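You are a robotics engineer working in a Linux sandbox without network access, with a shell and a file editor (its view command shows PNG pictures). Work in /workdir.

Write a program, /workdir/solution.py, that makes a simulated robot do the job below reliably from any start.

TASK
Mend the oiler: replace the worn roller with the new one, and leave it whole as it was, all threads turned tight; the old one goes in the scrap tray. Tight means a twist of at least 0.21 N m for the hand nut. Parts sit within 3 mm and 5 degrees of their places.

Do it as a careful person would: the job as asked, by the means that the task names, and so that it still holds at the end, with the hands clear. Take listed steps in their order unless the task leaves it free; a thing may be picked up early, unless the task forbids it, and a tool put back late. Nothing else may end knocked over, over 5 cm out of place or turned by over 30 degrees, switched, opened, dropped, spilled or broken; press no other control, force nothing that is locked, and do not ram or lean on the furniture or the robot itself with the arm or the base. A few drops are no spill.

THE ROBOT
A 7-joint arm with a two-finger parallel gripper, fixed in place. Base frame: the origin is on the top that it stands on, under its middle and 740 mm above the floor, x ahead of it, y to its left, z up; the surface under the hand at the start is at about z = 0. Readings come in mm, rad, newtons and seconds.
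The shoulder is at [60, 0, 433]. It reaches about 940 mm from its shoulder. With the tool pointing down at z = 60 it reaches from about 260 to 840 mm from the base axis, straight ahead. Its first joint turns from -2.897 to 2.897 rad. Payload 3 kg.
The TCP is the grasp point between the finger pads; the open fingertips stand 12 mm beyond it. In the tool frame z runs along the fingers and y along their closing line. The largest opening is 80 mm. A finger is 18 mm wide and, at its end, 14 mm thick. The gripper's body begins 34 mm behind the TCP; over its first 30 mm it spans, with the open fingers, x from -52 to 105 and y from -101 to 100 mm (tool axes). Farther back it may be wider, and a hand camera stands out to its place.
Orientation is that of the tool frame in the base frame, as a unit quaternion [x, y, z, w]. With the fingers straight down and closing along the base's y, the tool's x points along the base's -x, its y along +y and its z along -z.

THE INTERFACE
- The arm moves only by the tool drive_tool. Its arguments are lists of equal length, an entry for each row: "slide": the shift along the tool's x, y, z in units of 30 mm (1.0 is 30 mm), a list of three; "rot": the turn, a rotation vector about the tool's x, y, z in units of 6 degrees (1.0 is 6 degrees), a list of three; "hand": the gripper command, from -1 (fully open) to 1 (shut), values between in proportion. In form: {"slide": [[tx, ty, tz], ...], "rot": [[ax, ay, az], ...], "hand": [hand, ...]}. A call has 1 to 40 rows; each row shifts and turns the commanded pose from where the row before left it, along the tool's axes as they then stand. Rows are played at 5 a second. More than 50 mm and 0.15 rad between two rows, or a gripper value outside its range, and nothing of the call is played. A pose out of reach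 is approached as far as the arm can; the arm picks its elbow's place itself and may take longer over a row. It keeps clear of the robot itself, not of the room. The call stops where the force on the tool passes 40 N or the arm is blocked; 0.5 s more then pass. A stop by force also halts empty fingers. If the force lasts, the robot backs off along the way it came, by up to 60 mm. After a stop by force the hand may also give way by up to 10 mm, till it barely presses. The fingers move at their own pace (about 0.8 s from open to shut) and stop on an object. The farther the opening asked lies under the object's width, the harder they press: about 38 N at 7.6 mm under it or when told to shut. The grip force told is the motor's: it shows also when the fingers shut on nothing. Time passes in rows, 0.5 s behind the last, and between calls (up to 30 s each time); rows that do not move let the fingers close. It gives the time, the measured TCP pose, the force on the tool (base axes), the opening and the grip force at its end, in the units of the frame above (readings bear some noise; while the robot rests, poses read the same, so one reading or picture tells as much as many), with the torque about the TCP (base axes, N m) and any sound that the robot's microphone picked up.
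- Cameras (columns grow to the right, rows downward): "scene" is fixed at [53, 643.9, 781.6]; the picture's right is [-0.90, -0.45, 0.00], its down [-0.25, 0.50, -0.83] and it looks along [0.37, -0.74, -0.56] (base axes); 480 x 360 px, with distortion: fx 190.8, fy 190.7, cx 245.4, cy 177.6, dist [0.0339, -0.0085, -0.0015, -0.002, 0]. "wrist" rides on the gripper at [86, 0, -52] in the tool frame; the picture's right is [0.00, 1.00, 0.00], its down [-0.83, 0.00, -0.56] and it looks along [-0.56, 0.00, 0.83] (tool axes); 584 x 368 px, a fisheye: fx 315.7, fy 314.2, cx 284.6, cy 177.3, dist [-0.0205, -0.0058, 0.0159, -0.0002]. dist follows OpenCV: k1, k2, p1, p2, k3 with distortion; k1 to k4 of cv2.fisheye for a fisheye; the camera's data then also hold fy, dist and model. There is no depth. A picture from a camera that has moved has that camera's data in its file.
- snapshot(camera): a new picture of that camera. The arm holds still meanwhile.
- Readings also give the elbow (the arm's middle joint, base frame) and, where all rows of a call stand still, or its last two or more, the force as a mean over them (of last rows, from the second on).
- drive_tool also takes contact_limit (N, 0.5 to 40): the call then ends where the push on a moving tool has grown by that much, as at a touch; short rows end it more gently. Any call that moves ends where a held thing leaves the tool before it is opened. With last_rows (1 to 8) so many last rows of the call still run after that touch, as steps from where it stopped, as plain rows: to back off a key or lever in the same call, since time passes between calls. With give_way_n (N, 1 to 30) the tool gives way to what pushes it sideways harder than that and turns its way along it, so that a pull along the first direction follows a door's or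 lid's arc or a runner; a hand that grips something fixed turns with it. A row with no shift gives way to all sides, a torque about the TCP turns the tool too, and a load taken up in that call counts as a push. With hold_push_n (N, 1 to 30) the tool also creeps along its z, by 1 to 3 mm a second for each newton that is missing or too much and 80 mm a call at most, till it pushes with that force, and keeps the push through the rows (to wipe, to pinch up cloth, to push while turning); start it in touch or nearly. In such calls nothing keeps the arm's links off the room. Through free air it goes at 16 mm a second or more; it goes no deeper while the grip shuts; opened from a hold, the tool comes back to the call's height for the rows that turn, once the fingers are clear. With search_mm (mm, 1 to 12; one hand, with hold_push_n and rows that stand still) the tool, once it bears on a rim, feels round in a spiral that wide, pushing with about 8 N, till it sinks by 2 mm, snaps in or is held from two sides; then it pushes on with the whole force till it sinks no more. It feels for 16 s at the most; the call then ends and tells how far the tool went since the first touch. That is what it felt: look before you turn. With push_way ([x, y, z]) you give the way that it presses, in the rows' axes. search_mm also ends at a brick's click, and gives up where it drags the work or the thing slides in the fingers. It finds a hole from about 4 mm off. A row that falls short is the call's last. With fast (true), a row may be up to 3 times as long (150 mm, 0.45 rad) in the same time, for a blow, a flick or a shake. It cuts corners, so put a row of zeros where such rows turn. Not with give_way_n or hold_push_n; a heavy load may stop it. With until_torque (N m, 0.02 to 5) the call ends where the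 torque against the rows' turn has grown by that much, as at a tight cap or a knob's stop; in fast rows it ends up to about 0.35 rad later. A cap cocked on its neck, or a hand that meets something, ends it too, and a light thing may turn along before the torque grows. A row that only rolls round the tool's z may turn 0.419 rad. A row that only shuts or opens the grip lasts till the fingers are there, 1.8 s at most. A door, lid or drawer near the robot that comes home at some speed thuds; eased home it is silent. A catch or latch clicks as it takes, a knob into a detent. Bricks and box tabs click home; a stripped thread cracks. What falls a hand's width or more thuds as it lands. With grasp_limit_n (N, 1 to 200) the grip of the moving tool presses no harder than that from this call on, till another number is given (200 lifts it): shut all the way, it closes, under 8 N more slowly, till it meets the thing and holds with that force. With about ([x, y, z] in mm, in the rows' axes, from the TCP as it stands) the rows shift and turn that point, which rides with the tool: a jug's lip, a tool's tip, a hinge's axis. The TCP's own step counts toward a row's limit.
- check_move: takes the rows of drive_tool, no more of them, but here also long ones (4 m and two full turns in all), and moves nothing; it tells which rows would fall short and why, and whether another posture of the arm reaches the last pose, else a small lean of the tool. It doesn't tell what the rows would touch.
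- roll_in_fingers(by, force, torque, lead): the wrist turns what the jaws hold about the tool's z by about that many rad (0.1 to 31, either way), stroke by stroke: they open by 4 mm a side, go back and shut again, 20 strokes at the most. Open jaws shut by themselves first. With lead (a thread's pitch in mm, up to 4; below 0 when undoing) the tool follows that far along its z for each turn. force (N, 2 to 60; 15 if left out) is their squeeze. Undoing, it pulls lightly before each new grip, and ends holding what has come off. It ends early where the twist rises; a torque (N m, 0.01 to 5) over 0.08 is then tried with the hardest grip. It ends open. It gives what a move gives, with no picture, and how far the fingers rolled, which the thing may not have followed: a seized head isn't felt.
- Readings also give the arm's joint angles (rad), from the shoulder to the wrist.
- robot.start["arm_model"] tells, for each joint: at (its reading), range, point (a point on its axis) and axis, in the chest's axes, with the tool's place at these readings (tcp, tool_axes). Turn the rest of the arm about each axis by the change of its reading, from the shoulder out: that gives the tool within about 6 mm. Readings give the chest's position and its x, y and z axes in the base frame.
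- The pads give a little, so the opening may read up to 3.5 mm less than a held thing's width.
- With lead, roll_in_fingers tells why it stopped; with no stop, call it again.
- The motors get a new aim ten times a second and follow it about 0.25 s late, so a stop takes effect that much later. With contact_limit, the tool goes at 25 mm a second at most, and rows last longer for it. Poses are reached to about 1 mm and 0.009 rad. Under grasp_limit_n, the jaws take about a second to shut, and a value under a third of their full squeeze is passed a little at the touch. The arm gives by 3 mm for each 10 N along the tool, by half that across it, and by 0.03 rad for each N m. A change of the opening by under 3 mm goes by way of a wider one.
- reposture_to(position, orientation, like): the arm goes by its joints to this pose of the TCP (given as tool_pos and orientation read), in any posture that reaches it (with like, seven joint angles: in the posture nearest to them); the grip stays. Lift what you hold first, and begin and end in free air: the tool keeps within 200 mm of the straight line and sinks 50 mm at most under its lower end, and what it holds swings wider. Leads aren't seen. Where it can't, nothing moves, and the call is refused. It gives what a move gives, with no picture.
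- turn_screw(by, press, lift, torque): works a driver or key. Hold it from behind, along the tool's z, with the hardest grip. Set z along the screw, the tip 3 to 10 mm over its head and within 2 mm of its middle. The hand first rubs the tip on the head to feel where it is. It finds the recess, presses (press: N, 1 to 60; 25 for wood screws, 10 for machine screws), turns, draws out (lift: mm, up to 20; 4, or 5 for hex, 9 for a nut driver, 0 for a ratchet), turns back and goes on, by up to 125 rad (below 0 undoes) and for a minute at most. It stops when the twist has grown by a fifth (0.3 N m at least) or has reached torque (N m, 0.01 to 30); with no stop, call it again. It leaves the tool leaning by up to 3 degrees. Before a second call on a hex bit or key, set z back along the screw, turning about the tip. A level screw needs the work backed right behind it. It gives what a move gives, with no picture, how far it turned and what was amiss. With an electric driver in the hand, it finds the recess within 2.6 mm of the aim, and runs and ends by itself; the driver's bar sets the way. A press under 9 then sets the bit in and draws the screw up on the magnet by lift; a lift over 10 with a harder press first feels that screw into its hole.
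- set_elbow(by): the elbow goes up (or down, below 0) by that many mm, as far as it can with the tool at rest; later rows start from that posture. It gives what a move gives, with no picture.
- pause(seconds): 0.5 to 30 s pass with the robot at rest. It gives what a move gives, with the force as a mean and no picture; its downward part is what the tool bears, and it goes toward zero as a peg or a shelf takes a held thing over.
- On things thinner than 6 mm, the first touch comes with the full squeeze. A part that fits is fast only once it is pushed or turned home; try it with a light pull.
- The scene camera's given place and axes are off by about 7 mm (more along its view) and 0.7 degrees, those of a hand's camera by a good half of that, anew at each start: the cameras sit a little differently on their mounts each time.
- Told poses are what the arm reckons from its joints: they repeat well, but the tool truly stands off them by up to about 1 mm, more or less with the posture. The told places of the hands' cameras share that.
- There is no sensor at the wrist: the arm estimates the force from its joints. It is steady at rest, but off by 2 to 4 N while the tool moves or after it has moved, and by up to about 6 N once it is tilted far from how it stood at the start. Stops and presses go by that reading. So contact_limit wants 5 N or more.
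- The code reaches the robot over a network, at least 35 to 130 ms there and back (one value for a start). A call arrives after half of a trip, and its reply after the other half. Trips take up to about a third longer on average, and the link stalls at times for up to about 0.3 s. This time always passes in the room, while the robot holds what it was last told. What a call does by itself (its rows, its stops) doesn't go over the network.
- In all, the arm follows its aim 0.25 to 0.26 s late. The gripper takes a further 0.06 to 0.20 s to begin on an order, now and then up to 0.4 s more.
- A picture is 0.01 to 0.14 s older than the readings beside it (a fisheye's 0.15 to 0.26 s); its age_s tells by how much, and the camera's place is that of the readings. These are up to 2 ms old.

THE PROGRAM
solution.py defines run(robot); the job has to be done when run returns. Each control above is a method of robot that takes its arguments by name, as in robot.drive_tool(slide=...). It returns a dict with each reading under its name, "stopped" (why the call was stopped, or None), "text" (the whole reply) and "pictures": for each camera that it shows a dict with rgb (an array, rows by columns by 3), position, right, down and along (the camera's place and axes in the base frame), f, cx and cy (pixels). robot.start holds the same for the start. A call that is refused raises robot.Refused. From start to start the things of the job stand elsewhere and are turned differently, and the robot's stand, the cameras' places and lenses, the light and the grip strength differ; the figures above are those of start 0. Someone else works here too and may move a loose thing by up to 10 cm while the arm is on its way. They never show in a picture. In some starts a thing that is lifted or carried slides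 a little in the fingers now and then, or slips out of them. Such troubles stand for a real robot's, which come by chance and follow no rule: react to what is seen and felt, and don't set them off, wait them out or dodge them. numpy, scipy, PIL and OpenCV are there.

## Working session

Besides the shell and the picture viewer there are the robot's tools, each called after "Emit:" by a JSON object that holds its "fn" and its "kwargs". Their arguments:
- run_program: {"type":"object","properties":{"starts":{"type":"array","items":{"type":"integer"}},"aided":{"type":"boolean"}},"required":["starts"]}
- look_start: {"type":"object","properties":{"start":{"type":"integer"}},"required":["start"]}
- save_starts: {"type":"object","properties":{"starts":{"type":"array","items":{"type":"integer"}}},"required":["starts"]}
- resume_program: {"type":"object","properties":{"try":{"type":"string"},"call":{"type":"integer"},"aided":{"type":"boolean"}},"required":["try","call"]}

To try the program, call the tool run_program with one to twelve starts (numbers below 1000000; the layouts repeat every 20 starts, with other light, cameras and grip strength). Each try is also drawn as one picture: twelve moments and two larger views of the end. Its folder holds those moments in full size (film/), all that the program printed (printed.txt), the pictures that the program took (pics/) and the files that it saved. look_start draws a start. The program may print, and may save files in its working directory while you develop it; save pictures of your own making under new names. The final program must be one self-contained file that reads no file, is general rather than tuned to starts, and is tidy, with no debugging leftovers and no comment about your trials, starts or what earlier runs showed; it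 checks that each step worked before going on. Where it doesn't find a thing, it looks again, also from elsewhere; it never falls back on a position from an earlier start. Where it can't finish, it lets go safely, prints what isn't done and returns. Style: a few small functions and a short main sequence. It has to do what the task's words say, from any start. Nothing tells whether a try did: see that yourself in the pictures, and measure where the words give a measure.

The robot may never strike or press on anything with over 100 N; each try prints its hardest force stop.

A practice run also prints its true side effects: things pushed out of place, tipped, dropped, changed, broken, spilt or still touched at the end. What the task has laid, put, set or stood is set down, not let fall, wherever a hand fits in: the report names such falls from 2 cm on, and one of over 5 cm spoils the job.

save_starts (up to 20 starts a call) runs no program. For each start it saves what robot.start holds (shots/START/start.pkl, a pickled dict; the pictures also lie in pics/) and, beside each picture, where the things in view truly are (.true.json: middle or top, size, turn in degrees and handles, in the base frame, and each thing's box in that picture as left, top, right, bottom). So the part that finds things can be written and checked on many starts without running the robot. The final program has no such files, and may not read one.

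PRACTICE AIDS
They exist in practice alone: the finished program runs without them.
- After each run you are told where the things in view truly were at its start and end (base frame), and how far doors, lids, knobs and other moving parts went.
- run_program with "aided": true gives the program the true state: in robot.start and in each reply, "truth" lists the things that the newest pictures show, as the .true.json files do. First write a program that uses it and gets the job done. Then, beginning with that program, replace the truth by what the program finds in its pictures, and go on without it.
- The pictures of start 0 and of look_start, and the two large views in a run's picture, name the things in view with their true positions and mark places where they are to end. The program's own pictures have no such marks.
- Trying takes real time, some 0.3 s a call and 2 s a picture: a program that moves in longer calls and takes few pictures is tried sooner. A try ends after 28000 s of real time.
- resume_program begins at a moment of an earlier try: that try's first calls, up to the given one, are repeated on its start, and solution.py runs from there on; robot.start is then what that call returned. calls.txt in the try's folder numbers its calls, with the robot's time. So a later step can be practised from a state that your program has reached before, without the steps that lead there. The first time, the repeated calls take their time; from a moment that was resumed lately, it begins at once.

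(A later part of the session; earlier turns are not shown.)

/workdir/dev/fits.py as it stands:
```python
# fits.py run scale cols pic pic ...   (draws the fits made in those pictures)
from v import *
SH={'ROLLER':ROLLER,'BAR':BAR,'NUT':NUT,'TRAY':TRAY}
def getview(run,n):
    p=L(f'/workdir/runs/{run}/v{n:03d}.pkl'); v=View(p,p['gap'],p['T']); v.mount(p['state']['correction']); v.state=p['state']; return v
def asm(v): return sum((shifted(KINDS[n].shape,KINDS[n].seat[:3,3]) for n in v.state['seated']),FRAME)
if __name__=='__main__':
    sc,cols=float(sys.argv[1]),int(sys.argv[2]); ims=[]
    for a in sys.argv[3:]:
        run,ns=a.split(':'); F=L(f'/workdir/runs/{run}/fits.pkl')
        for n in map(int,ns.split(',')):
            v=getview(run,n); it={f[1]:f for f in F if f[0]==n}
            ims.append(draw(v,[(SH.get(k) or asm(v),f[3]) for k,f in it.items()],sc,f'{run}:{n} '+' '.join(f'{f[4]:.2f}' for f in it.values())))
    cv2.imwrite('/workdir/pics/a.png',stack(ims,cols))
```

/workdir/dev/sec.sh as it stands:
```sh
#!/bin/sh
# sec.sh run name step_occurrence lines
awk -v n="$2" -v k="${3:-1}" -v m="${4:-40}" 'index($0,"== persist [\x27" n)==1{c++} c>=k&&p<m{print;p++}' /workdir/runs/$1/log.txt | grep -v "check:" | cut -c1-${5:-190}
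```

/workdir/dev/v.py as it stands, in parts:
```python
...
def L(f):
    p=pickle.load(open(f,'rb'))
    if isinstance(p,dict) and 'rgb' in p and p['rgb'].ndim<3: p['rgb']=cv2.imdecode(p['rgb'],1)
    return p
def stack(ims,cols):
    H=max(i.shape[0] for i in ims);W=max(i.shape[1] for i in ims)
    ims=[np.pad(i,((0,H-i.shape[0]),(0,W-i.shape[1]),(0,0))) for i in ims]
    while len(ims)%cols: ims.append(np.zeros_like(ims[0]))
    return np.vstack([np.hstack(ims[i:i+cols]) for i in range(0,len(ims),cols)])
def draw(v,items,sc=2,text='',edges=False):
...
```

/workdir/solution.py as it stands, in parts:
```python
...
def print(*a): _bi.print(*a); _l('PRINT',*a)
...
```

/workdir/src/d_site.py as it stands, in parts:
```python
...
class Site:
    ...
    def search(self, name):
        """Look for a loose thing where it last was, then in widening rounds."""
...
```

```bash
cd /workdir && wc -l dev/e*.py; for f in 3 4 5 6; do echo "--- e$f"; cut -c1-210 dev/e$f.py | head -42; done | head -150
```

```text
   19 dev/e1.py
   28 dev/e10.py
   19 dev/e2.py
   43 dev/e3.py
   34 dev/e4.py
   21 dev/e5.py
   39 dev/e6.py
   33 dev/e7.py
   28 dev/e8.py
    8 dev/e9.py
  272 total
--- e3
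def run(robot):
    a=Arm(robot)
    O=pose((550,145,0))
    for y,u,v in((0,-60,0),(90,0,-60),(180,60,0),(-90,0,60)):
        a.travel(O@pose((0,0,300),yaw=y)@pose((80,0,0))@pose(pitch=25)@DOWN); a.snap('cal')
    for i,u in enumerate((-80,80)):
        N=O@pose((u,0,128),yaw=-60)@DOWN
        a.travel(up(N,60)); a.grip(44); a.go(up(N,10)); a.go(N); a.snap('nut')
        a.roll(1.5-a.last['joint angles'][6])
        for k in range(6):
            a.grip(0 if k==0 else 22)
            a.roll(-4.6); a.grip(38)
            if k in(0,5): a.snap('nut')
            a.go(up(a.aim,.92)); a.roll(4.6)
        for k in range(3):
            r=a.take(robot.roll_in_fingers(by=-12,force=25,lead=-1.25)); a.aim=a.T.copy(); a.log('rif'); print(r['fingers rolled'],r['stopped'])
            if r['finger_force']>3: break
        else: return
        a.hand=1; a.snap('off')
        a.go(up(a.aim,30)); a.snap('held')
        Q=O@pose((u*.5,-200,14))@DOWN
        a.travel(up(N,60)); a.snap('held'); a.travel(up(Q,170)); a.go(up(Q,10))
        r=a.go(up(Q,-5),contact_limit=6,step=3)
        a.grip(50); a.snap('laid')
        a.go(up(Q,60)); a.snap('laid'); a.go(up(Q,180))
    a.grip(60)
    B=O@pose((0,0,139))@DOWN
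    a.travel(up(B,60)); a.snap('bar'); a.go(B); a.snap('bar'); a.grip(0); a.snap('bar'); a.go(up(B,40),contact_limit=15); a.snap('bar')
    Q=O@pose((0,-140,139-102))@DOWN
    a.go(up(Q,150)); a.snap('bar'); a.go(up(Q,10)); a.go(up(Q,-5),contact_limit=6,step=3); a.grip(70); a.go(up(Q,160)); a.snap('bar')
    a.grip(80)
    for y in (0,90):
        a.travel(O@pose((0,0,200),yaw=y)@pose((80,0,0))@pose(pitch=25)@DOWN); a.snap('open')
    a.travel(O@pose((10,0,150))@pose(pitch=25)@DOWN); a.snap('open')
    B=O@pose((0,0,83))@DOWN
    a.travel(up(B,90)); a.snap('pr'); a.go(up(B,20)); a.go(B,contact_limit=8); a.grip(0); a.snap('pr'); a.go(up(B,70),contact_limit=15); a.snap('pr')
    Q=O@pose((200,-110,83-58))@DOWN
    a.go(up(Q,140)); a.snap('pr'); a.go(up(Q,10)); a.go(up(Q,-5),contact_limit=6,step=3); a.grip(70); a.go(up(Q,80)); a.snap('pr'); a.go(up(Q,160)); a.snap('pr')
    a.grip(80)
    a.travel(O@pose((10,0,150))@pose(pitch=25)@DOWN); a.snap('open2')
    a.travel(O@pose((0,0,200),yaw=0)@pose((80,0,0))@pose(pitch=25)@DOWN); a.snap('open2')
    a.travel(O@pose((0,0,200),yaw=90)@pose((80,0,0))@pose(pitch=25)@DOWN); a.snap('open2')
--- e4
def view(O,yaw,h,tilt=30,x=0):
    C=np.eye(4); C[:3,:3]=np.array([[0,1,0],[-.8264,0,-.5631],[-.5631,0,.8264]]).T; C[:3,3]=[86,0,-52]
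    T=pose(yaw=yaw)@pose(pitch=tilt)@DOWN; c=T@C
    T[:3,3]=-c[:3,3]-h*c[:3,2]
    return O@T
def run(robot):
    a=Arm(robot); a.hand=1
    O=pose((550,145,0))
    Q=O@pose((-100,-200,14))@DOWN
    a.go(up(a.aim,20)); a.travel(up(Q,170)); a.go(up(Q,6))
    r=a.go(up(Q,-5),contact_limit=6,step=3)
    a.grip(60); a.go(up(Q,185))
    B=O@pose((0,0,139))@DOWN
    a.travel(up(B,60)); a.snap('bar'); a.go(B); a.snap('bar'); a.grip(0); a.snap('bar'); a.go(up(B,40),contact_limit=15); a.snap('bar')
    Q=O@pose((0,-130,139-102))@DOWN
    a.go(up(Q,150)); a.snap('bar'); a.go(up(Q,10)); a.go(up(Q,-5),contact_limit=6,step=3); a.grip(80); a.go(up(Q,160)); a.snap('bar')
    for y in (0,90):
        a.travel(view(O@pose((0,0,100)),y,170)); a.snap('open')
    B=O@pose((0,0,83))@DOWN
    a.travel(up(B,90)); a.snap('pr'); a.grip(60); a.go(up(B,20)); a.go(B,contact_limit=8); a.grip(0); a.snap('pr'); a.go(up(B,70),contact_limit=15); a.snap('pr')
    Q=O@pose((200,-110,83-58))@DOWN
    a.go(up(Q,140)); a.snap('pr'); a.go(up(Q,10)); a.go(up(Q,-5),contact_limit=6,step=3); a.grip(80); a.go(up(Q,80)); a.snap('pr'); a.go(up(Q,160)); a.snap('pr')
    a.travel(view(O@pose((0,0,100)),0,170)); a.snap('open2')
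    a.travel(view(O@pose((70,0,100)),0,150,34)); a.snap('open2')
    a.travel(view(O@pose((70,0,100)),0,140,-10)); a.snap('open2')
    a.travel(view(O@pose((0,0,100)),90,170)); a.snap('open2')
    a.travel(view(O@pose((70,0,110)),90,150,-30)); a.snap('open2')
    a.go(up(a.aim,80))
    a.travel(view(pose((378,247,21)),-78+90,200,30)); a.snap('new')
    a.travel(view(pose((378,247,21)),102,200,10)); a.snap('new')
    a.go(up(a.aim,80))
    a.travel(view(pose((230,0,50)),0,400,-10)); a.snap('base')
    a.travel(view(pose((230,0,50)),0,400,30)); a.snap('base')
    a.check(pose((900,100,30))@DOWN); a.check(pose((200,100,30))@DOWN);a.check(pose((500,100,30))@DOWN); a.check(pose((77,-232,25),yaw=-56)@DOWN)
--- e5
def run(robot):
    a=Arm(robot); a.hand=-1
    O=pose((550,145,0),yaw=180)
    print(robot.start['joint angles'],robot.start['elbow'])
    a.go(pose((550,145,220))@DOWN)
    r=a.take(robot.set_elbow(by=200)); print(r['text']); a.aim=a.T.copy()
    a.check(pose((900,100,30))@DOWN); a.check(pose((200,100,30))@DOWN);a.check(pose((500,100,30))@DOWN); a.check(pose((77,-232,25),yaw=-56)@DOWN)
    a.grip(56)
    G=lambda th,u0,z=43,ph=0: O@pose((u0,0,z),roll=ph)@pose(pitch=-th)@pose(roll=180)
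    for th,u0 in((0,0),(10,12),(20,22),(20,33),(25,28),(25,35),(30,30),(30,35)):
        T=G(th,u0)
        a.go(up(T,75)); a.go(up(T,-3),contact_limit=6,step=6,tag=f'{th},{u0}'); a.snap(f'p{th}_{u0}'); a.snap(f's{th}_{u0}','scene'); a.go(up(T,75))
    T=G(30,35)
    a.go(up(T,10)); a.go(T,contact_limit=6); a.grip(0); a.snap('w'); a.go(up(T,100),contact_limit=15); a.snap('w')
    a.take(robot.pause(seconds=10)); a.log('pause'); a.snap('w'); print(thing(robot.snapshot(camera='wrist'),'worn roller'))
    a.go(up(T,150)); a.go(pose((0,-60,0))@up(T,150)); a.go(up(T,150)); a.go(up(T,72)); a.snap('w');print(thing(robot.snapshot(camera='wrist'),'worn roller'))
    a.go(up(T,-3),contact_limit=8,step=5); a.snap('w');print(thing(robot.snapshot(camera='wrist'),'worn roller'))
    a.go(up(T,72))
    for du in(.5,1,1.5,-.5,-1,-1.5):
        a.go(pose((du,0,0))@up(T,70)); a.go(pose((du,0,0))@up(T,55),contact_limit=8,step=3,tag=f'du{du}'); a.go(pose((du,0,0))@up(T,70))
    a.snap('w')
--- e6
def tr(r,name): print('   truth',[(t['centre'],t['yaw'],t['tilt']) for t in thing(r,name)])
def run(robot):
    a=Arm(robot); a.hand=-1
    O=pose((550,145,0))
    def settle(T):
        a.go(T); e=T@np.linalg.inv(a.T); a.go(T,tag='again')
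    a.go(up(a.T,80))
    G=pose((15,0,5))@pose(pitch=-20)@pose(roll=180)
    P=pose((750,34.5,21),yaw=180)
    a.go(up(P@G,170),gap=60); a.go(up(P@G,20)); a.go(P@G,step=10); a.grip(0); a.snap('pr'); a.go(up(P@G,170)); a.snap('pr')
    Q=O@pose((0,0,79),yaw=180)@G
    a.go(up(Q,110)); a.go(up(Q,50)); a.snap('pr'); tr(robot.snapshot(camera='wrist'),'pressure roller')
    for du,dv in((1,0),(1.6,0),(-1,0),(-1.6,0),(0,2),(0,3.5)):
        D=pose((du,dv,0))
        a.go(D@up(Q,50)); a.go(D@up(Q,34),contact_limit=8,step=3,tag=f'{du},{dv}'); a.go(D@up(Q,50))
    D=pose((2,0,0)); a.go(D@up(Q,46))
    r=a.take(robot.drive_tool(slide=[[0,0,0]]*2,rot=[[0,0,0]]*2,hand=[1]*2,hold_push_n=8,search_mm=3,push_way=(a.T[:3,:3].T@[0,0,-1]).tolist())); print(r['text']); a.aim=a.T.copy(); a.log('search'); tr(robot.sn
    a.go(up(a.T,Q[2,3]-2-a.T[2,3]),contact_limit=10,step=4); a.snap('pr'); tr(robot.snapshot(camera='wrist'),'pressure roller')
    a.grip(60); a.go(up(Q,110)); a.snap('open'); tr(robot.snapshot(camera='wrist'),'pressure roller')
    B=pose((550.5,16,37))@DOWN
    a.go(up(B,160)); a.go(up(B,20)); a.go(B,step=10); a.grip(0); a.snap('bar'); a.go(up(B,160))
    Q=O@pose((0,0,139))@DOWN
    a.go(up(Q,58)); a.go(up(Q,30)); a.snap('bar'); tr(robot.snapshot(camera='wrist'),'oil bar')
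    for du,dv in((1,0),(2,0),(-1,0),(-2,0),(0,1),(0,2),(0,-2)):
        D=pose((du,dv,0))
        a.go(D@up(Q,30)); a.go(D@up(Q,15),contact_limit=8,step=3,tag=f'{du},{dv}'); a.go(D@up(Q,30))
    a.go(up(Q,30)); a.go(up(Q,-2),contact_limit=10,step=3); a.snap('bar'); tr(robot.snapshot(camera='wrist'),'oil bar')
    a.grip(60); a.go(up(Q,60)); a.snap('bar'); tr(robot.snapshot(camera='wrist'),'oil bar')
    N=pose((510,-55,14))@DOWN
    a.go(up(N,180)); a.go(up(N,40)); a.snap('nut'); r=robot.snapshot(camera='wrist'); tr(r,'hand nut')
    a.go(up(N,10),gap=44); a.go(up(N,.5),step=5); a.grip(0); a.go(up(N,170)); a.snap('nut')
    Q=O@pose((-80,0,141.5))@DOWN
    a.go(up(Q,40)); a.roll(-3.2-a.last['joint angles'][6]); Q=up(a.aim,-40)
    a.go(up(Q,6)); a.snap('nut'); a.go(up(Q,-6),contact_limit=6,step=2,tag='touch'); a.snap('nut'); tr(robot.snapshot(camera='wrist'),'hand nut')
    z=[[0,0,0]]
    for k in range(2):
        r=a.take(robot.drive_tool(slide=z*12,rot=[[0,0,3.9]]*12,hand=[1]*12,hold_push_n=5,until_torque=.3)); a.aim=a.T.copy(); a.log('turn'); print(r['text']); tr(robot.snapshot(camera='wrist'),'hand nut')
        a.go(up(a.aim,3),contact_limit=8,step=1.5,tag='pull'); a.go(up(a.aim,-3)); 
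        a.grip(38); a.snap('nut'); a.roll(-3.2-a.last['joint angles'][6]); a.grip(0)
```

```bash
cd /workdir && grep -l "th,u0" runs/00*/solution.py; grep -v "^ *$" runs/005_start7/printed.txt | cut -c1-200 | sed -n 1,70p | grep -E "^ *[0-9.]* *(0,0|10,12|20,22|20,33|25,28|25,35|30,30|30,35)|,[0-9]" | head -20; python3 - <<'EOF'
import pickle,numpy as np,glob
from scipy.spatial.transform import Rotation as R
for s in range(0,20,2):
    d=pickle.load(open(f'/workdir/shots/{s}/start.pkl','rb')); p=d['pictures']['wrist']; M=R.from_quat(d['orientation']).as_matrix()
    print(s,(M.T@(np.array(p['position'])-d['tool_pos'])).round(1),(M.T@p['along']).round(2),p['f'],end=' | ')
EOF
```

```text
runs/007_start7/solution.py
0 [ 86.3   0.1 -51.8] [-0.56  0.    0.83] 315.7 | 2 [ 86.5  -0.4 -51.8] [-0.56 -0.    0.83] 315.7 | 4 [ 86.6   0.1 -51.6] [-0.56  0.    0.83] 315.7 | 6 [ 86.4  -0.3 -51.7] [-0.56  0.    0.83] 315.7 | 8 [ 86.4   0.  -51.6] [-0.56  0.    0.83] 315.7 | 10 [ 87.   -0.1 -51.8] [-0.56 -0.    0.83] 315.7 | 12 [ 86.3   0.6 -51.8] [-0.56 -0.    0.83] 315.7 | 14 [ 86.3   0.3 -51.6] [-0.56  0.    0.83] 315.7 | 16 [ 86.5  -0.5 -51.8] [-0.56 -0.    0.83] 315.7 | 18 [ 86.2  -0.5 -51.9] [-0.56  0.    0.83] 315.7 | 
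```

```bash
cd /workdir && cut -c1-200 runs/007_start7/printed.txt | grep -v "^ *$" | sed -n 1,60p | grep -n "," | cut -c1-210 | head -44
```

```text
1:[-0.141, 0.684, 0.421, 1.784, -0.141, 1.237, 0.342] [320.0, -3.0, 631.2]
2: 284.8 go       [550.4 144.4 220.1] err [ 0.4 -0.6  0.1] [ 0.    0.11 -0.23] F [0.2, 1.6, 1.2] M [0.07, 0.07, -0.18] gap 79.6 0.1 q [-0.16  0.28  0.43  2.36 -0.23  0.54  0.45]  
4:tool_pos: [550.7, 144.4, 219.9]
5:orientation: [0.002, 1.0, 0.0, -0.003]
6:wrist_force: [0.1, 1.9, 0.5]
7:torque: [0.02, 0.07, 0.05]
10:joint angles: [-0.164, 0.284, 0.431, 2.354, -0.225, 0.546, 0.449]
11:elbow: [224.1, 7.9, 715.1]
12:out of reach, approached as far as the arm can: row 1
13:chest position: [-0.0, 0.2, 432.9]
14:chest axes: [[1.0, 0.0, 0.0], [0.0, 1.0, 0.0], [0.0, 0.0, 1.0]]
15:CHECK [900. 100.  30.] {'stopped': None, 'text': 'would fall short: row 3 (row 3: the arm is stretched; short by 69.0 mm and 0.0 rad; no clear posture reaches the last pose from here)', 'would fall sh
16:CHECK [200. 100.  30.] {'stopped': None, 'text': "would fall short: row 3 (row 3: the arm would meet the robot's body; short by 51.0 mm and 0.0 rad; no clear posture reaches the last pose from here; i
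17:CHECK [500. 100.  30.] {'stopped': None, 'text': 'every row is in reach', 'every row is in reach': '', 'pictures': {}}
18:CHECK [  77. -232.   25.] {'stopped': None, 'text': 'every row is in reach', 'every row is in reach': '', 'pictures': {}}
19: 287.0 grip     [550.7 144.4 219.8] err [ 0.   0.  -0.1] [-0.  0. -0.] F [0.3, 2.2, 0.6] M [-0.02, 0.01, -0.02] gap 55.4 0.1 q [-0.16  0.28  0.43  2.35 -0.22  0.55  0.45]  
20: 288.2 go       [550.6 145.5 118.6] err [0.6 0.5 0.6] [-0.11 -0.    0.34] F [0.2, -0.1, -1.3] M [0.23, -0.09, -0.09] gap 55.4 0.0 q [-0.03  0.55  0.26  2.3  -0.42  0.34  0.59]  
21: 291.1 0,0      [550.3 144.9  69.3] err [ 0.3 -0.1 29.3] [-0.11  0.23  0.34] F [-1.7, 0.7, 1.8] M [-0.01, 0.11, -0.12] gap 55.4 0.1 q [ 0.01  0.68  0.2   2.24 -0.5   0.27  0.65] stopped in row 10: the
22: 292.3 go       [549.  145.7 117.8] err [-1.   0.7 -0.2] [-0.   -0.34 -0.23] F [-0.5, 0.7, 0.4] M [0.0, -0.36, 0.07] gap 55.4 0.0 q [-0.04  0.55  0.27  2.3  -0.44  0.33  0.61]  
23: 293.3 go       [537.7 146.2 117.8] err [-0.3  1.2 -0.2] [-0.01 -0.36 -0.11] F [1.1, -1.0, 1.9] M [0.5, 0.21, -0.12] gap 55.4 0.1 q [-0.13  0.57  0.38  2.24 -0.32  0.56  0.49]  
24: 296.8 10,12    [537.6 145.2  55.5] err [-0.4  0.2 15.5] [-0.01 -0.13 -0.11] F [0.8, 0.5, 0.5] M [0.02, -0.01, -0.15] gap 55.4 0.0 q [-0.06  0.73  0.29  2.17 -0.37  0.46  0.52] stopped in row 12: the 
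25: 298.1 go       [537.4 145.5 117.6] err [-0.6  0.5 -0.4] [-0.01 -0.24 -0.11] F [1.3, 0.6, -0.1] M [0.09, 0.2, -0.12] gap 55.4 0.0 q [-0.12  0.57  0.36  2.24 -0.3   0.55  0.48]  
26: 299.1 go       [527.5 145.6 118.7] err [-0.5  0.6  0.7] [ 0.23 -0.08 -0.04] F [0.5, 0.2, 0.9] M [0.06, 0.13, -0.07] gap 55.4 0.0 q [-0.16  0.61  0.41  2.14 -0.22  0.78  0.41]  
27: 302.9 20,22    [528.  145.   45.1] err [0.  0.  5.1] [ 0.23  0.15 -0.04] F [0.8, 1.6, 1.6] M [-0.05, 0.06, -0.01] gap 55.4 0.0 q [-0.09  0.8   0.33  2.06 -0.27  0.68  0.43] stopped in row 13: the for
28: 304.2 go       [528.1 144.9 118.2] err [ 0.1 -0.1  0.2] [-0.27 -0.42 -0.19] F [1.3, 0.3, 0.4] M [0.14, 0.08, -0.11] gap 55.4 0.1 q [-0.13  0.61  0.39  2.14 -0.21  0.78  0.41]  
29: 305.0 go       [516.7 145.4 117.8] err [-0.3  0.4 -0.2] [-0.25 -0.19 -0.07] F [0.8, -0.8, 0.9] M [0.22, 0.11, -0.32] gap 55.4 0.0 q [-0.14  0.59  0.4   2.18 -0.21  0.76  0.41]  
30: 308.9 20,33    [518.1 145.4  42.7] err [1.1 0.4 2.7] [-0.25 -0.08 -0.07] F [-0.7, -0.1, 3.5] M [0.11, -0.02, -0.09] gap 55.4 0.1 q [-0.07  0.78  0.32  2.1  -0.26  0.65  0.44] stopped in row 13: the f
31: 310.1 go       [517.  144.  118.1] err [ 0.  -1.   0.1] [ 0.23 -0.55 -0.04] F [0.6, 1.3, 0.8] M [0.11, 0.02, -0.14] gap 55.4 0.0 q [-0.13  0.59  0.39  2.19 -0.19  0.75  0.39]  
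32: 310.9 go       [521.7 144.5 117.6] err [-0.3 -0.5 -0.4] [ 0.11 -0.51 -0.02] F [0.6, -1.0, 2.1] M [0.12, 0.06, -0.12] gap 55.4 0.1 q [-0.13  0.63  0.39  2.1  -0.17  0.88  0.37]  
33: 315.0 25,28    [521.8 144.2  40.7] err [-0.2 -0.8  0.7] [ 0.11 -0.4  -0.02] F [1.3, 0.6, 2.7] M [0.01, 0.15, 0.02] gap 55.4 0.0 q [-0.08  0.82  0.32  2.02 -0.22  0.77  0.39] stopped in row 13: the fo
34: 316.2 go       [521.7 145.2 117.9] err [-0.3  0.2 -0.1] [ 0.22 -0.18 -0.05] F [1.5, -0.2, 0.4] M [0.03, 0.3, -0.35] gap 55.4 0.0 q [-0.12  0.63  0.38  2.09 -0.15  0.88  0.36]  
35: 317.0 go       [515.  145.8 117.4] err [ 0.   0.8 -0.6] [ 0.22  0.07 -0.05] F [0.7, -0.5, 1.0] M [0.16, 0.03, -0.29] gap 55.4 0.0 q [-0.12  0.62  0.38  2.12 -0.15  0.87  0.36]  
36: 320.7 25,35    [515.1 145.8  40.7] err [0.1 0.8 0.7] [ 0.11  0.07 -0.02] F [-0.7, 0.8, 1.0] M [-0.18, -0.33, 0.01] gap 55.4 0.0 q [-0.07  0.81  0.31  2.04 -0.2   0.76  0.38]  
37: 321.9 go       [514.8 145.5 119.2] err [-0.2  0.5  1.2] [ 0.22 -0.04 -0.05] F [0.8, -1.0, -0.3] M [0.22, 0.05, -0.07] gap 55.4 0.1 q [-0.11  0.61  0.37  2.12 -0.14  0.87  0.36]  
38: 322.6 go       [519.5 145.7 118.4] err [-0.5  0.7  0.4] [-0.11  0.02  0.03] F [0.2, -0.8, 0.7] M [0.25, -0.21, -0.19] gap 55.4 0.0 q [-0.1   0.67  0.37  2.03 -0.12  1.    0.34]  
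39: 326.6 30,30    [520.1 145.4  43.6] err [0.1 0.4 3.6] [-0.14 -0.2  -0.08] F [-0.1, -0.3, 3.0] M [-0.15, 0.03, -0.28] gap 55.4 0.1 q [-0.08  0.85  0.33  1.95 -0.18  0.9   0.37] stopped in row 13: the f
40: 327.7 go       [520.3 145.4 118.3] err [0.3 0.4 0.3] [-0.1   0.38  0.5 ] F [0.2, -0.3, 0.9] M [0.08, 0.1, -0.15] gap 55.4 0.2 q [-0.11  0.67  0.38  2.02 -0.13  1.01  0.34]  
41: 328.5 go       [515.  145.5 118. ] err [0.  0.5 0. ] [-0.1   0.49  0.5 ] F [0.3, -0.1, 1.9] M [0.19, -0.15, -0.27] gap 55.4 0.0 q [-0.11  0.67  0.38  2.04 -0.13  1.    0.34]  
42: 332.4 30,35    [514.9 145.3  44.1] err [-0.1  0.3  4.1] [-0.1   0.27  0.5 ] F [-0.6, 0.4, 3.9] M [0.08, -0.11, -0.13] gap 55.4 0.0 q [-0.07  0.84  0.32  1.96 -0.17  0.9   0.35] stopped in row 13: the
43: 333.6 go       [514.6 145.2 118.3] err [-0.4  0.2  0.3] [-0.03  0.16 -0.11] F [1.0, -0.1, 1.4] M [0.13, 0.04, -0.09] gap 55.4 0.1 q [-0.1   0.66  0.37  2.04 -0.12  1.    0.34]  
44: 334.6 go       [515.1 144.8  52.9] err [ 0.1 -0.2 -0.1] [ 0.33  0.27 -0.09] F [0.2, 0.7, 1.1] M [-0.05, -0.01, 0.0] gap 55.4 0.1 q [-0.07  0.82  0.32  1.98 -0.15  0.9   0.34]  
45: 335.9 go       [515.  144.9  44.2] err [ 0.  -0.1  1.2] [ 0.33  0.02 -0.09] F [0.0, 0.3, 3.1] M [0.04, -0.05, -0.05] gap 55.4 0.0 q [-0.06  0.84  0.31  1.97 -0.16  0.88  0.34] stopped in row 1: the f
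46: 337.7 grip     [515.  144.9  44.1] err [ 0.   0.  -0.1] [ 0.   -0.11 -0.  ] F [0.1, 1.3, 2.5] M [-0.21, -0.19, -0.07] gap 39.7 39.0 q [-0.06  0.84  0.31  1.97 -0.16  0.88  0.34]  
47: 342.3 go       [514.5 144.9 143. ] err [-0.5 -0.1  0. ] [-0.06  0.02 -0.22] F [1.1, 0.0, -3.5] M [0.1, 0.28, -0.24] gap 39.7 38.8 q [-0.1   0.6   0.37  2.06 -0.09  1.03  0.33]  
```

```bash
cd /workdir && dev/sec.sh 014_start11 "first nut" 1 400 400 | grep -E "^ *[0-9.]+ #" | awk '{print $1,$3,$4,$(NF-1),$NF}' | head -56 | paste - - - - | cut -c1-200; dev/sec.sh 014_start8 "worn roller" 1 10 200 >/dev/null; awk '/== persist \[.worn/{c++} c==1' runs/014_start8/log.txt | grep -v "PIC\|locate" | sed -n 10,50p | cut -c1-170; cat dev/rel.py
```

```text
39.3 set_e n0 -0.436 1.223	45.1 drive n20 1.812 -1.773	46.2 drive n1 1.812 -1.773	47.2 drive n2 1.869 -1.812
48.7 drive n5 2.016 -1.892	49.5 drive n1 2.016 -1.892	51.5 drive n7 2.093 0.71	52.6 drive n1 2.093 0.705
55.2 drive n10 1.99 -3.103	57.1 drive n1 1.99 -3.101	59.6 drive n10 2.086 0.719	60.6 drive n1 2.084 0.717
63.1 drive n10 1.983 -3.115	65.4 drive n1 1.983 -3.115	68.2 drive n10 2.073 0.71	69.2 drive n1 2.073 0.709
71.7 drive n10 1.977 -3.112	73.1 drive n1 1.977 -3.114	75.8 drive n10 2.059 0.716	76.7 drive n1 2.059 0.714
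79.3 drive n10 1.976 -3.108	81.2 drive n1 1.976 -3.11	83.7 drive n10 2.053 0.717	84.7 drive n1 2.051 0.717
87.3 drive n10 1.967 -3.108	88.9 drive n1 1.969 -3.11	91.5 drive n10 2.049 0.74	92.7 drive n1 2.047 0.728
95.2 drive n10 1.963 -3.114	96.6 drive n1 1.965 -3.114	99.1 drive n10 2.042 0.73	100.3 drive n1 2.042 0.716
102.9 drive n10 1.963 -3.101	104.0 drive n1 1.957 -3.112	106.6 drive n10 2.03 0.742	107.7 drive n1 2.023 0.74
110.3 drive n10 1.955 -3.131	111.5 drive n1 1.955 -3.124	114.0 drive n10 2.021 0.74	115.2 drive n1 2.021 0.738
117.7 drive n10 1.955 -3.122	119.3 drive n1 1.955 -3.124	121.9 drive n10 2.018 0.754	123.0 drive n1 2.018 0.742
125.6 drive n10 1.953 -3.129	126.9 drive n4 1.93 -3.119	127.7 drive n1 1.93 -3.119	129.1 drive n4 1.798 -3.046
134.4 drive n20 2.204 -1.246	135.8 drive n2 2.217 -1.237	138.8 drive n11 2.325 -1.286	139.8 drive n1 2.325 -1.286
141.7 drive n7 2.26 -1.257	143.4 set_e n0 2.834 -1.368	145.8 drive n9 2.218 -1.51	146.7 drive n1 2.218 -1.51
== park [] real 337
 312.8 #177 drive n34 [136.5, 405.1, 83.1] F [-0.3, 0.6, -6.2] Tz 0.13 gap 39.6 42.2   q37 -0.122 0.344 
       INHAND worn roller [ 0.29  0.38 -2.84  0.32  0.78 -0.06] oil [-379.67  159.47   74.8     0.26    0.01    0.18] truth [([171.0, 405.0, 77.0], 0.0, 0)]
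 314.3 #179 drive n2 [136.3, 405.4, 79.2] F [-0.2, -0.2, -5.3] Tz 0.19 gap 39.6 41.9   q37 -0.122 0.356 
 317.0 #180 drive n11 8 [136.7, 406.0, 27.3] F [0.7, 0.3, -5.8] Tz 0.09 gap 39.6 41.8   q37 -0.059 0.257 
 317.9 #181 drive n1 [136.4, 406.0, 27.4] F [0.7, 0.7, -1.4] Tz 0.06 gap 57.5 0.0   q37 -0.058 0.257 
 319.7 #182 drive n6 15 [136.3, 405.8, 56.9] F [0.0, 1.4, -2.0] Tz 0.12 gap 57.5 0.1   q37 -0.08 0.316 
== take ['worn roller'] real 357
 322.6 #204 drive n4 [137.1, 405.9, 97.7] F [-0.2, 1.2, -2.1] Tz 0.04 gap 57.5 0.0   q37 -0.134 0.372 
 323.6 #205 drive n1 [137.1, 405.9, 97.7] F [-0.3, 1.1, -2.0] Tz 0.05 gap 63.6 0.0   q37 -0.134 0.372 
 325.0 #207 drive n2 [136.2, 406.6, 92.2] F [0.0, 1.2, -1.8] Tz 0.15 gap 63.6 0.0   q37 -0.126 0.363 
 328.1 #208 drive n13 10 [136.8, 407.2, 27.3] F [0.1, 1.3, -1.4] Tz 0.27 gap 63.6 0.0   q37 -0.051 0.234 
 329.8 #209 drive n1 [136.7, 407.0, 27.3] F [1.0, 1.1, -0.8] Tz 0.17 gap 39.6 42.1   q37 -0.049 0.23 
 332.1 #210 drive n9 20 [136.2, 406.5, 72.2] F [-0.5, 1.1, -6.7] Tz 0.05 gap 39.6 41.6   q37 -0.099 0.318 
       INHAND worn roller [-0.04  0.17 -2.8  -0.15  0.17 -0.45] oil [-380.48  160.36   63.31   -0.63    0.46   -0.17] truth [([170.0, 406.0, 66.0], -1.0, 0)]
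== park [] real 380
 334.3 #213 drive n4 [136.4, 406.3, 84.9] F [0.1, 1.5, -6.4] Tz 0.13 gap 39.6 41.5   q37 -0.112 0.344 
       INHAND worn roller [-0.18  0.04 -3.26 -0.06  0.37 -0.62] oil [-380.31  160.33   75.89   -0.35    0.07    0.02] truth [([170.0, 406.0, 79.0], 0.0, 0)]
 335.9 #215 drive n2 [136.5, 406.1, 79.9] F [0.9, 1.0, -6.2] Tz 0.13 gap 39.6 41.7   q37 -0.106 0.33 
 338.6 #216 drive n11 8 [137.3, 406.2, 28.7] F [0.7, 0.7, -6.5] Tz 0.16 gap 39.6 41.3   q37 -0.066 0.222 
 339.6 #217 drive n1 [137.3, 406.3, 28.8] F [0.4, 0.7, -2.8] Tz 0.07 gap 57.5 0.0   q37 -0.066 0.223 
 341.3 #218 drive n6 15 [136.4, 405.8, 58.3] F [0.0, 0.5, -2.0] Tz 0.04 gap 57.5 0.1   q37 -0.087 0.281 
== take ['worn roller'] real 396
 344.4 #240 drive n4 [137.1, 406.4, 97.4] F [1.1, 1.6, -3.1] Tz 0.19 gap 57.5 0.0   q37 -0.12 0.374 
 345.3 #241 drive n1 [137.1, 406.4, 97.4] F [1.2, 1.6, -3.0] Tz 0.15 gap 63.6 0.1   q37 -0.12 0.374 
 346.7 #243 drive n2 [137.1, 407.3, 92.5] F [0.7, 0.7, -1.8] Tz 0.19 gap 63.6 0.1   q37 -0.115 0.367 
 349.9 #244 drive n13 10 [137.5, 407.0, 27.2] F [-0.1, 1.3, -1.8] Tz 0.19 gap 63.6 0.1   q37 -0.063 0.23 
 351.5 #245 drive n1 [137.5, 407.0, 27.3] F [0.3, 1.3, -2.0] Tz 0.24 gap 39.6 41.9   q37 -0.063 0.23 
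 353.9 #246 drive n9 20 [137.2, 406.6, 72.1] F [0.7, 1.5, -5.7] Tz 0.03 gap 39.6 41.8   q37 -0.096 0.319 
       INHAND worn roller [-0.31  0.62 -2.89  0.13  0.24 -0.28] oil [-379.76  161.19   63.12    0.02    0.53    0.09] truth [([171.0, 407.0, 66.0], 0.0, 0)]
== park [] real 417
 355.9 #249 drive n4 [137.1, 405.8, 85.4] F [0.4, 0.8, -5.8] Tz 0.13 gap 39.6 42.1   q37 -0.103 0.34 
       INHAND worn roller [-0.26  0.25 -3.12  0.12  0.43 -0.28] oil [-379.69  160.25   76.54    0.33    0.14    0.28] truth [([171.0, 406.0, 79.0], 0.0, 0)]
 357.4 #251 drive n2 [137.2, 405.8, 79.9] F [0.4, 0.0, -6.1] Tz 0.15 gap 39.6 41.9   q37 -0.101 0.347 
 360.1 #252 drive n11 8 [137.7, 405.9, 28.4] F [0.9, 1.1, -6.3] Tz 0.17 gap 39.6 41.6   q37 -0.061 0.237 
 361.3 #253 drive n1 [137.7, 405.9, 28.5] F [1.4, 0.9, -2.5] Tz 0.14 gap 57.5 0.1   q37 -0.061 0.237 
 363.0 #254 drive n6 15 [137.3, 406.3, 58.9] F [0.5, 2.1, -2.7] Tz 0.17 gap 57.5 0.0   q37 -0.082 0.3 
== take ['worn roller'] real 430
 365.9 #276 drive n4 [136.5, 406.4, 97.3] F [1.7, 1.8, -3.3] Tz 0.14 gap 57.5 0.1   q37 -0.113 0.384 
 366.9 #277 drive n1 [136.4, 406.4, 97.1] F [1.6, 1.5, -3.3] Tz 0.12 gap 63.6 0.0   q37 -0.134 0.365 
 368.3 #279 drive n2 [137.5, 406.4, 92.5] F [1.1, 1.3, -2.6] Tz 0.24 gap 63.6 0.0   q37 -0.131 0.354 
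import sys,pickle,cv2,numpy as np
ims=[]
for d in sys.argv[1:]:
    r,c,h=pickle.load(open(d+'/relief.pkl','rb'))
    im=cv2.applyColorMap(np.uint8(np.clip(h,0,255)),cv2.COLORMAP_JET)
    im=cv2.resize(im,None,fx=1.6,fy=1.6,interpolation=cv2.INTER_NEAREST)
    p=(-c/5*1.6); cv2.circle(im,(int(p[1]),int(p[0])),8,(255,255,255),-1)
    cv2.putText(im,d.split('_')[-1],(5,20),0,.7,(255,255,255),2); ims.append(im)
while len(ims)%4: ims.append(ims[0]*0)
cv2.imwrite('pics/rel.png',np.vstack([np.hstack(ims[i:i+4]) for i in range(0,len(ims),4)]))
```

```bash
cd /workdir && awk '/== persist \[.worn/{c++} c==1' runs/014_start8/log.txt | grep "check" | head -24 | cut -c1-150 | sort | uniq -c; grep LOOSE runs/014_start{8,19,3,13}/log.txt | cut -c1-220; dev/sec.sh 014_start0 "new roller" 1 24 170 | grep -v locate; cd dev; python3 - <<'EOF'
from fits import *
run='014_start0'
fs=sorted(glob.glob(f'/workdir/runs/{run}/v*.pkl')); 
ns=[int(f[-7:-4]) for f in fs]
import re
log=open(f'/workdir/runs/{run}/log.txt').read(); n0=int(re.search(r'PIC (\d+)',log[log.index("== persist ['new roller']"):]).group(1))
ims=[draw(getview(run,n),[],1,str(n)) for n in range(n0,n0+4)]
r,c,h=L(f'/workdir/runs/{run}/relief.pkl')
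im=cv2.applyColorMap(np.uint8(np.clip(h,0,255)),cv2.COLORMAP_JET)[90:200,90:200]
ims.append(cv2.resize(im,None,fx=3.3,fy=3.3,interpolation=cv2.INTER_NEAREST))
cv2.imwrite('/workdir/pics/a.png',stack(ims,3))
EOF
```

```text
runs/014_start8/log.txt:   LOOSE {'new roller': array([346.48, 362.3 ,  20.86, 155.96,  -0.03,   0.01]), 'scrap tray': array([827.36, 338.25,  -0.31,  -2.35,   0.01,  -0.03])}
runs/014_start19/log.txt:   LOOSE {'new roller': array([248.94, 454.42,  20.79,  70.55,   0.11,  -0.06]), 'scrap tray': array([826.59, 337.2 ,  -0.75,  -2.16,   0.06,   0.02])}
runs/014_start3/log.txt:   LOOSE {'new roller': array([  74.98, -231.86,   20.69,  -55.32,    0.08,    0.03]), 'scrap tray': array([ 187.85, -825.94,   -0.56,  -92.69,    0.13,   -0.06])}
runs/014_start13/log.txt:   LOOSE {'new roller': array([ 454.07, -270.87,   20.84,  -48.11,   -0.03,   -0.09]), 'scrap tray': array([ 822.47, -348.37,   -0.64,  -47.98,    0.03,   -0.07])}
== persist ['new roller'] real 325
== take ['new roller'] real 325
 319.1 #183 drive n26 [506.4, -52.3, 329.4] F [0.8, 1.3, 0.1] Tz 0.09 gap 57.7 0.0   q37 0.105 0.007 
       PIC 19
 323.1 #186 drive n15 [510.1, -52.4, 329.3] F [2.5, 1.7, -1.1] Tz -0.01 gap 57.7 0.2   q37 0.164 -1.061 
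       PIC 20
 327.4 #189 drive n16 [496.1, -45.7, 229.9] F [0.7, 0.6, 2.0] Tz 0.16 gap 57.7 0.1   q37 0.124 -1.269 
       PIC 21
 335.7 #192 drive n36 [505.3, -63.6, 229.9] F [1.0, 0.4, 1.8] Tz 0.04 gap 57.7 0.1   q37 0.08 0.855 
       PIC 22
!! MISHAP in take : there is no room for the hand
PRINT The new roller: there is no room for the hand.
== recover ['new roller'] real 354
 337.0 #194 drive n1 [505.2, -63.6, 229.9] F [0.8, 0.3, 2.1] Tz 0.05 gap 72.5 0.1   q37 0.08 0.855 
 338.0 #195 drive n2 25 [504.8, -63.7, 239.9] F [0.9, 1.0, 1.4] Tz 0.0 gap 72.5 0.1   q37 0.077 0.874 
 341.6 #197 drive n15 [512.8, -52.4, 267.9] F [0.4, 1.1, -0.6] Tz 0.11 gap 72.5 0.1   q37 0.136 0.023 
       PIC 23
== take ['new roller'] real 363
 344.3 #200 drive n5 [506.3, -52.9, 329.0] F [1.4, -0.6, -1.6] Tz 0.0 gap 72.5 0.0   q37 0.134 0.009 
       PIC 24
 348.3 #203 drive n15 [509.1, -53.5, 328.7] F [1.4, 0.1, -0.2] Tz -0.01 gap 72.5 0.1   q37 0.19 -1.056 
       PIC 25
 352.6 #206 drive n16 [495.7, -46.8, 229.8] F [-0.6, 2.4, 1.2] Tz 0.07 gap 72.5 0.1   q37 0.194 -1.293 
```

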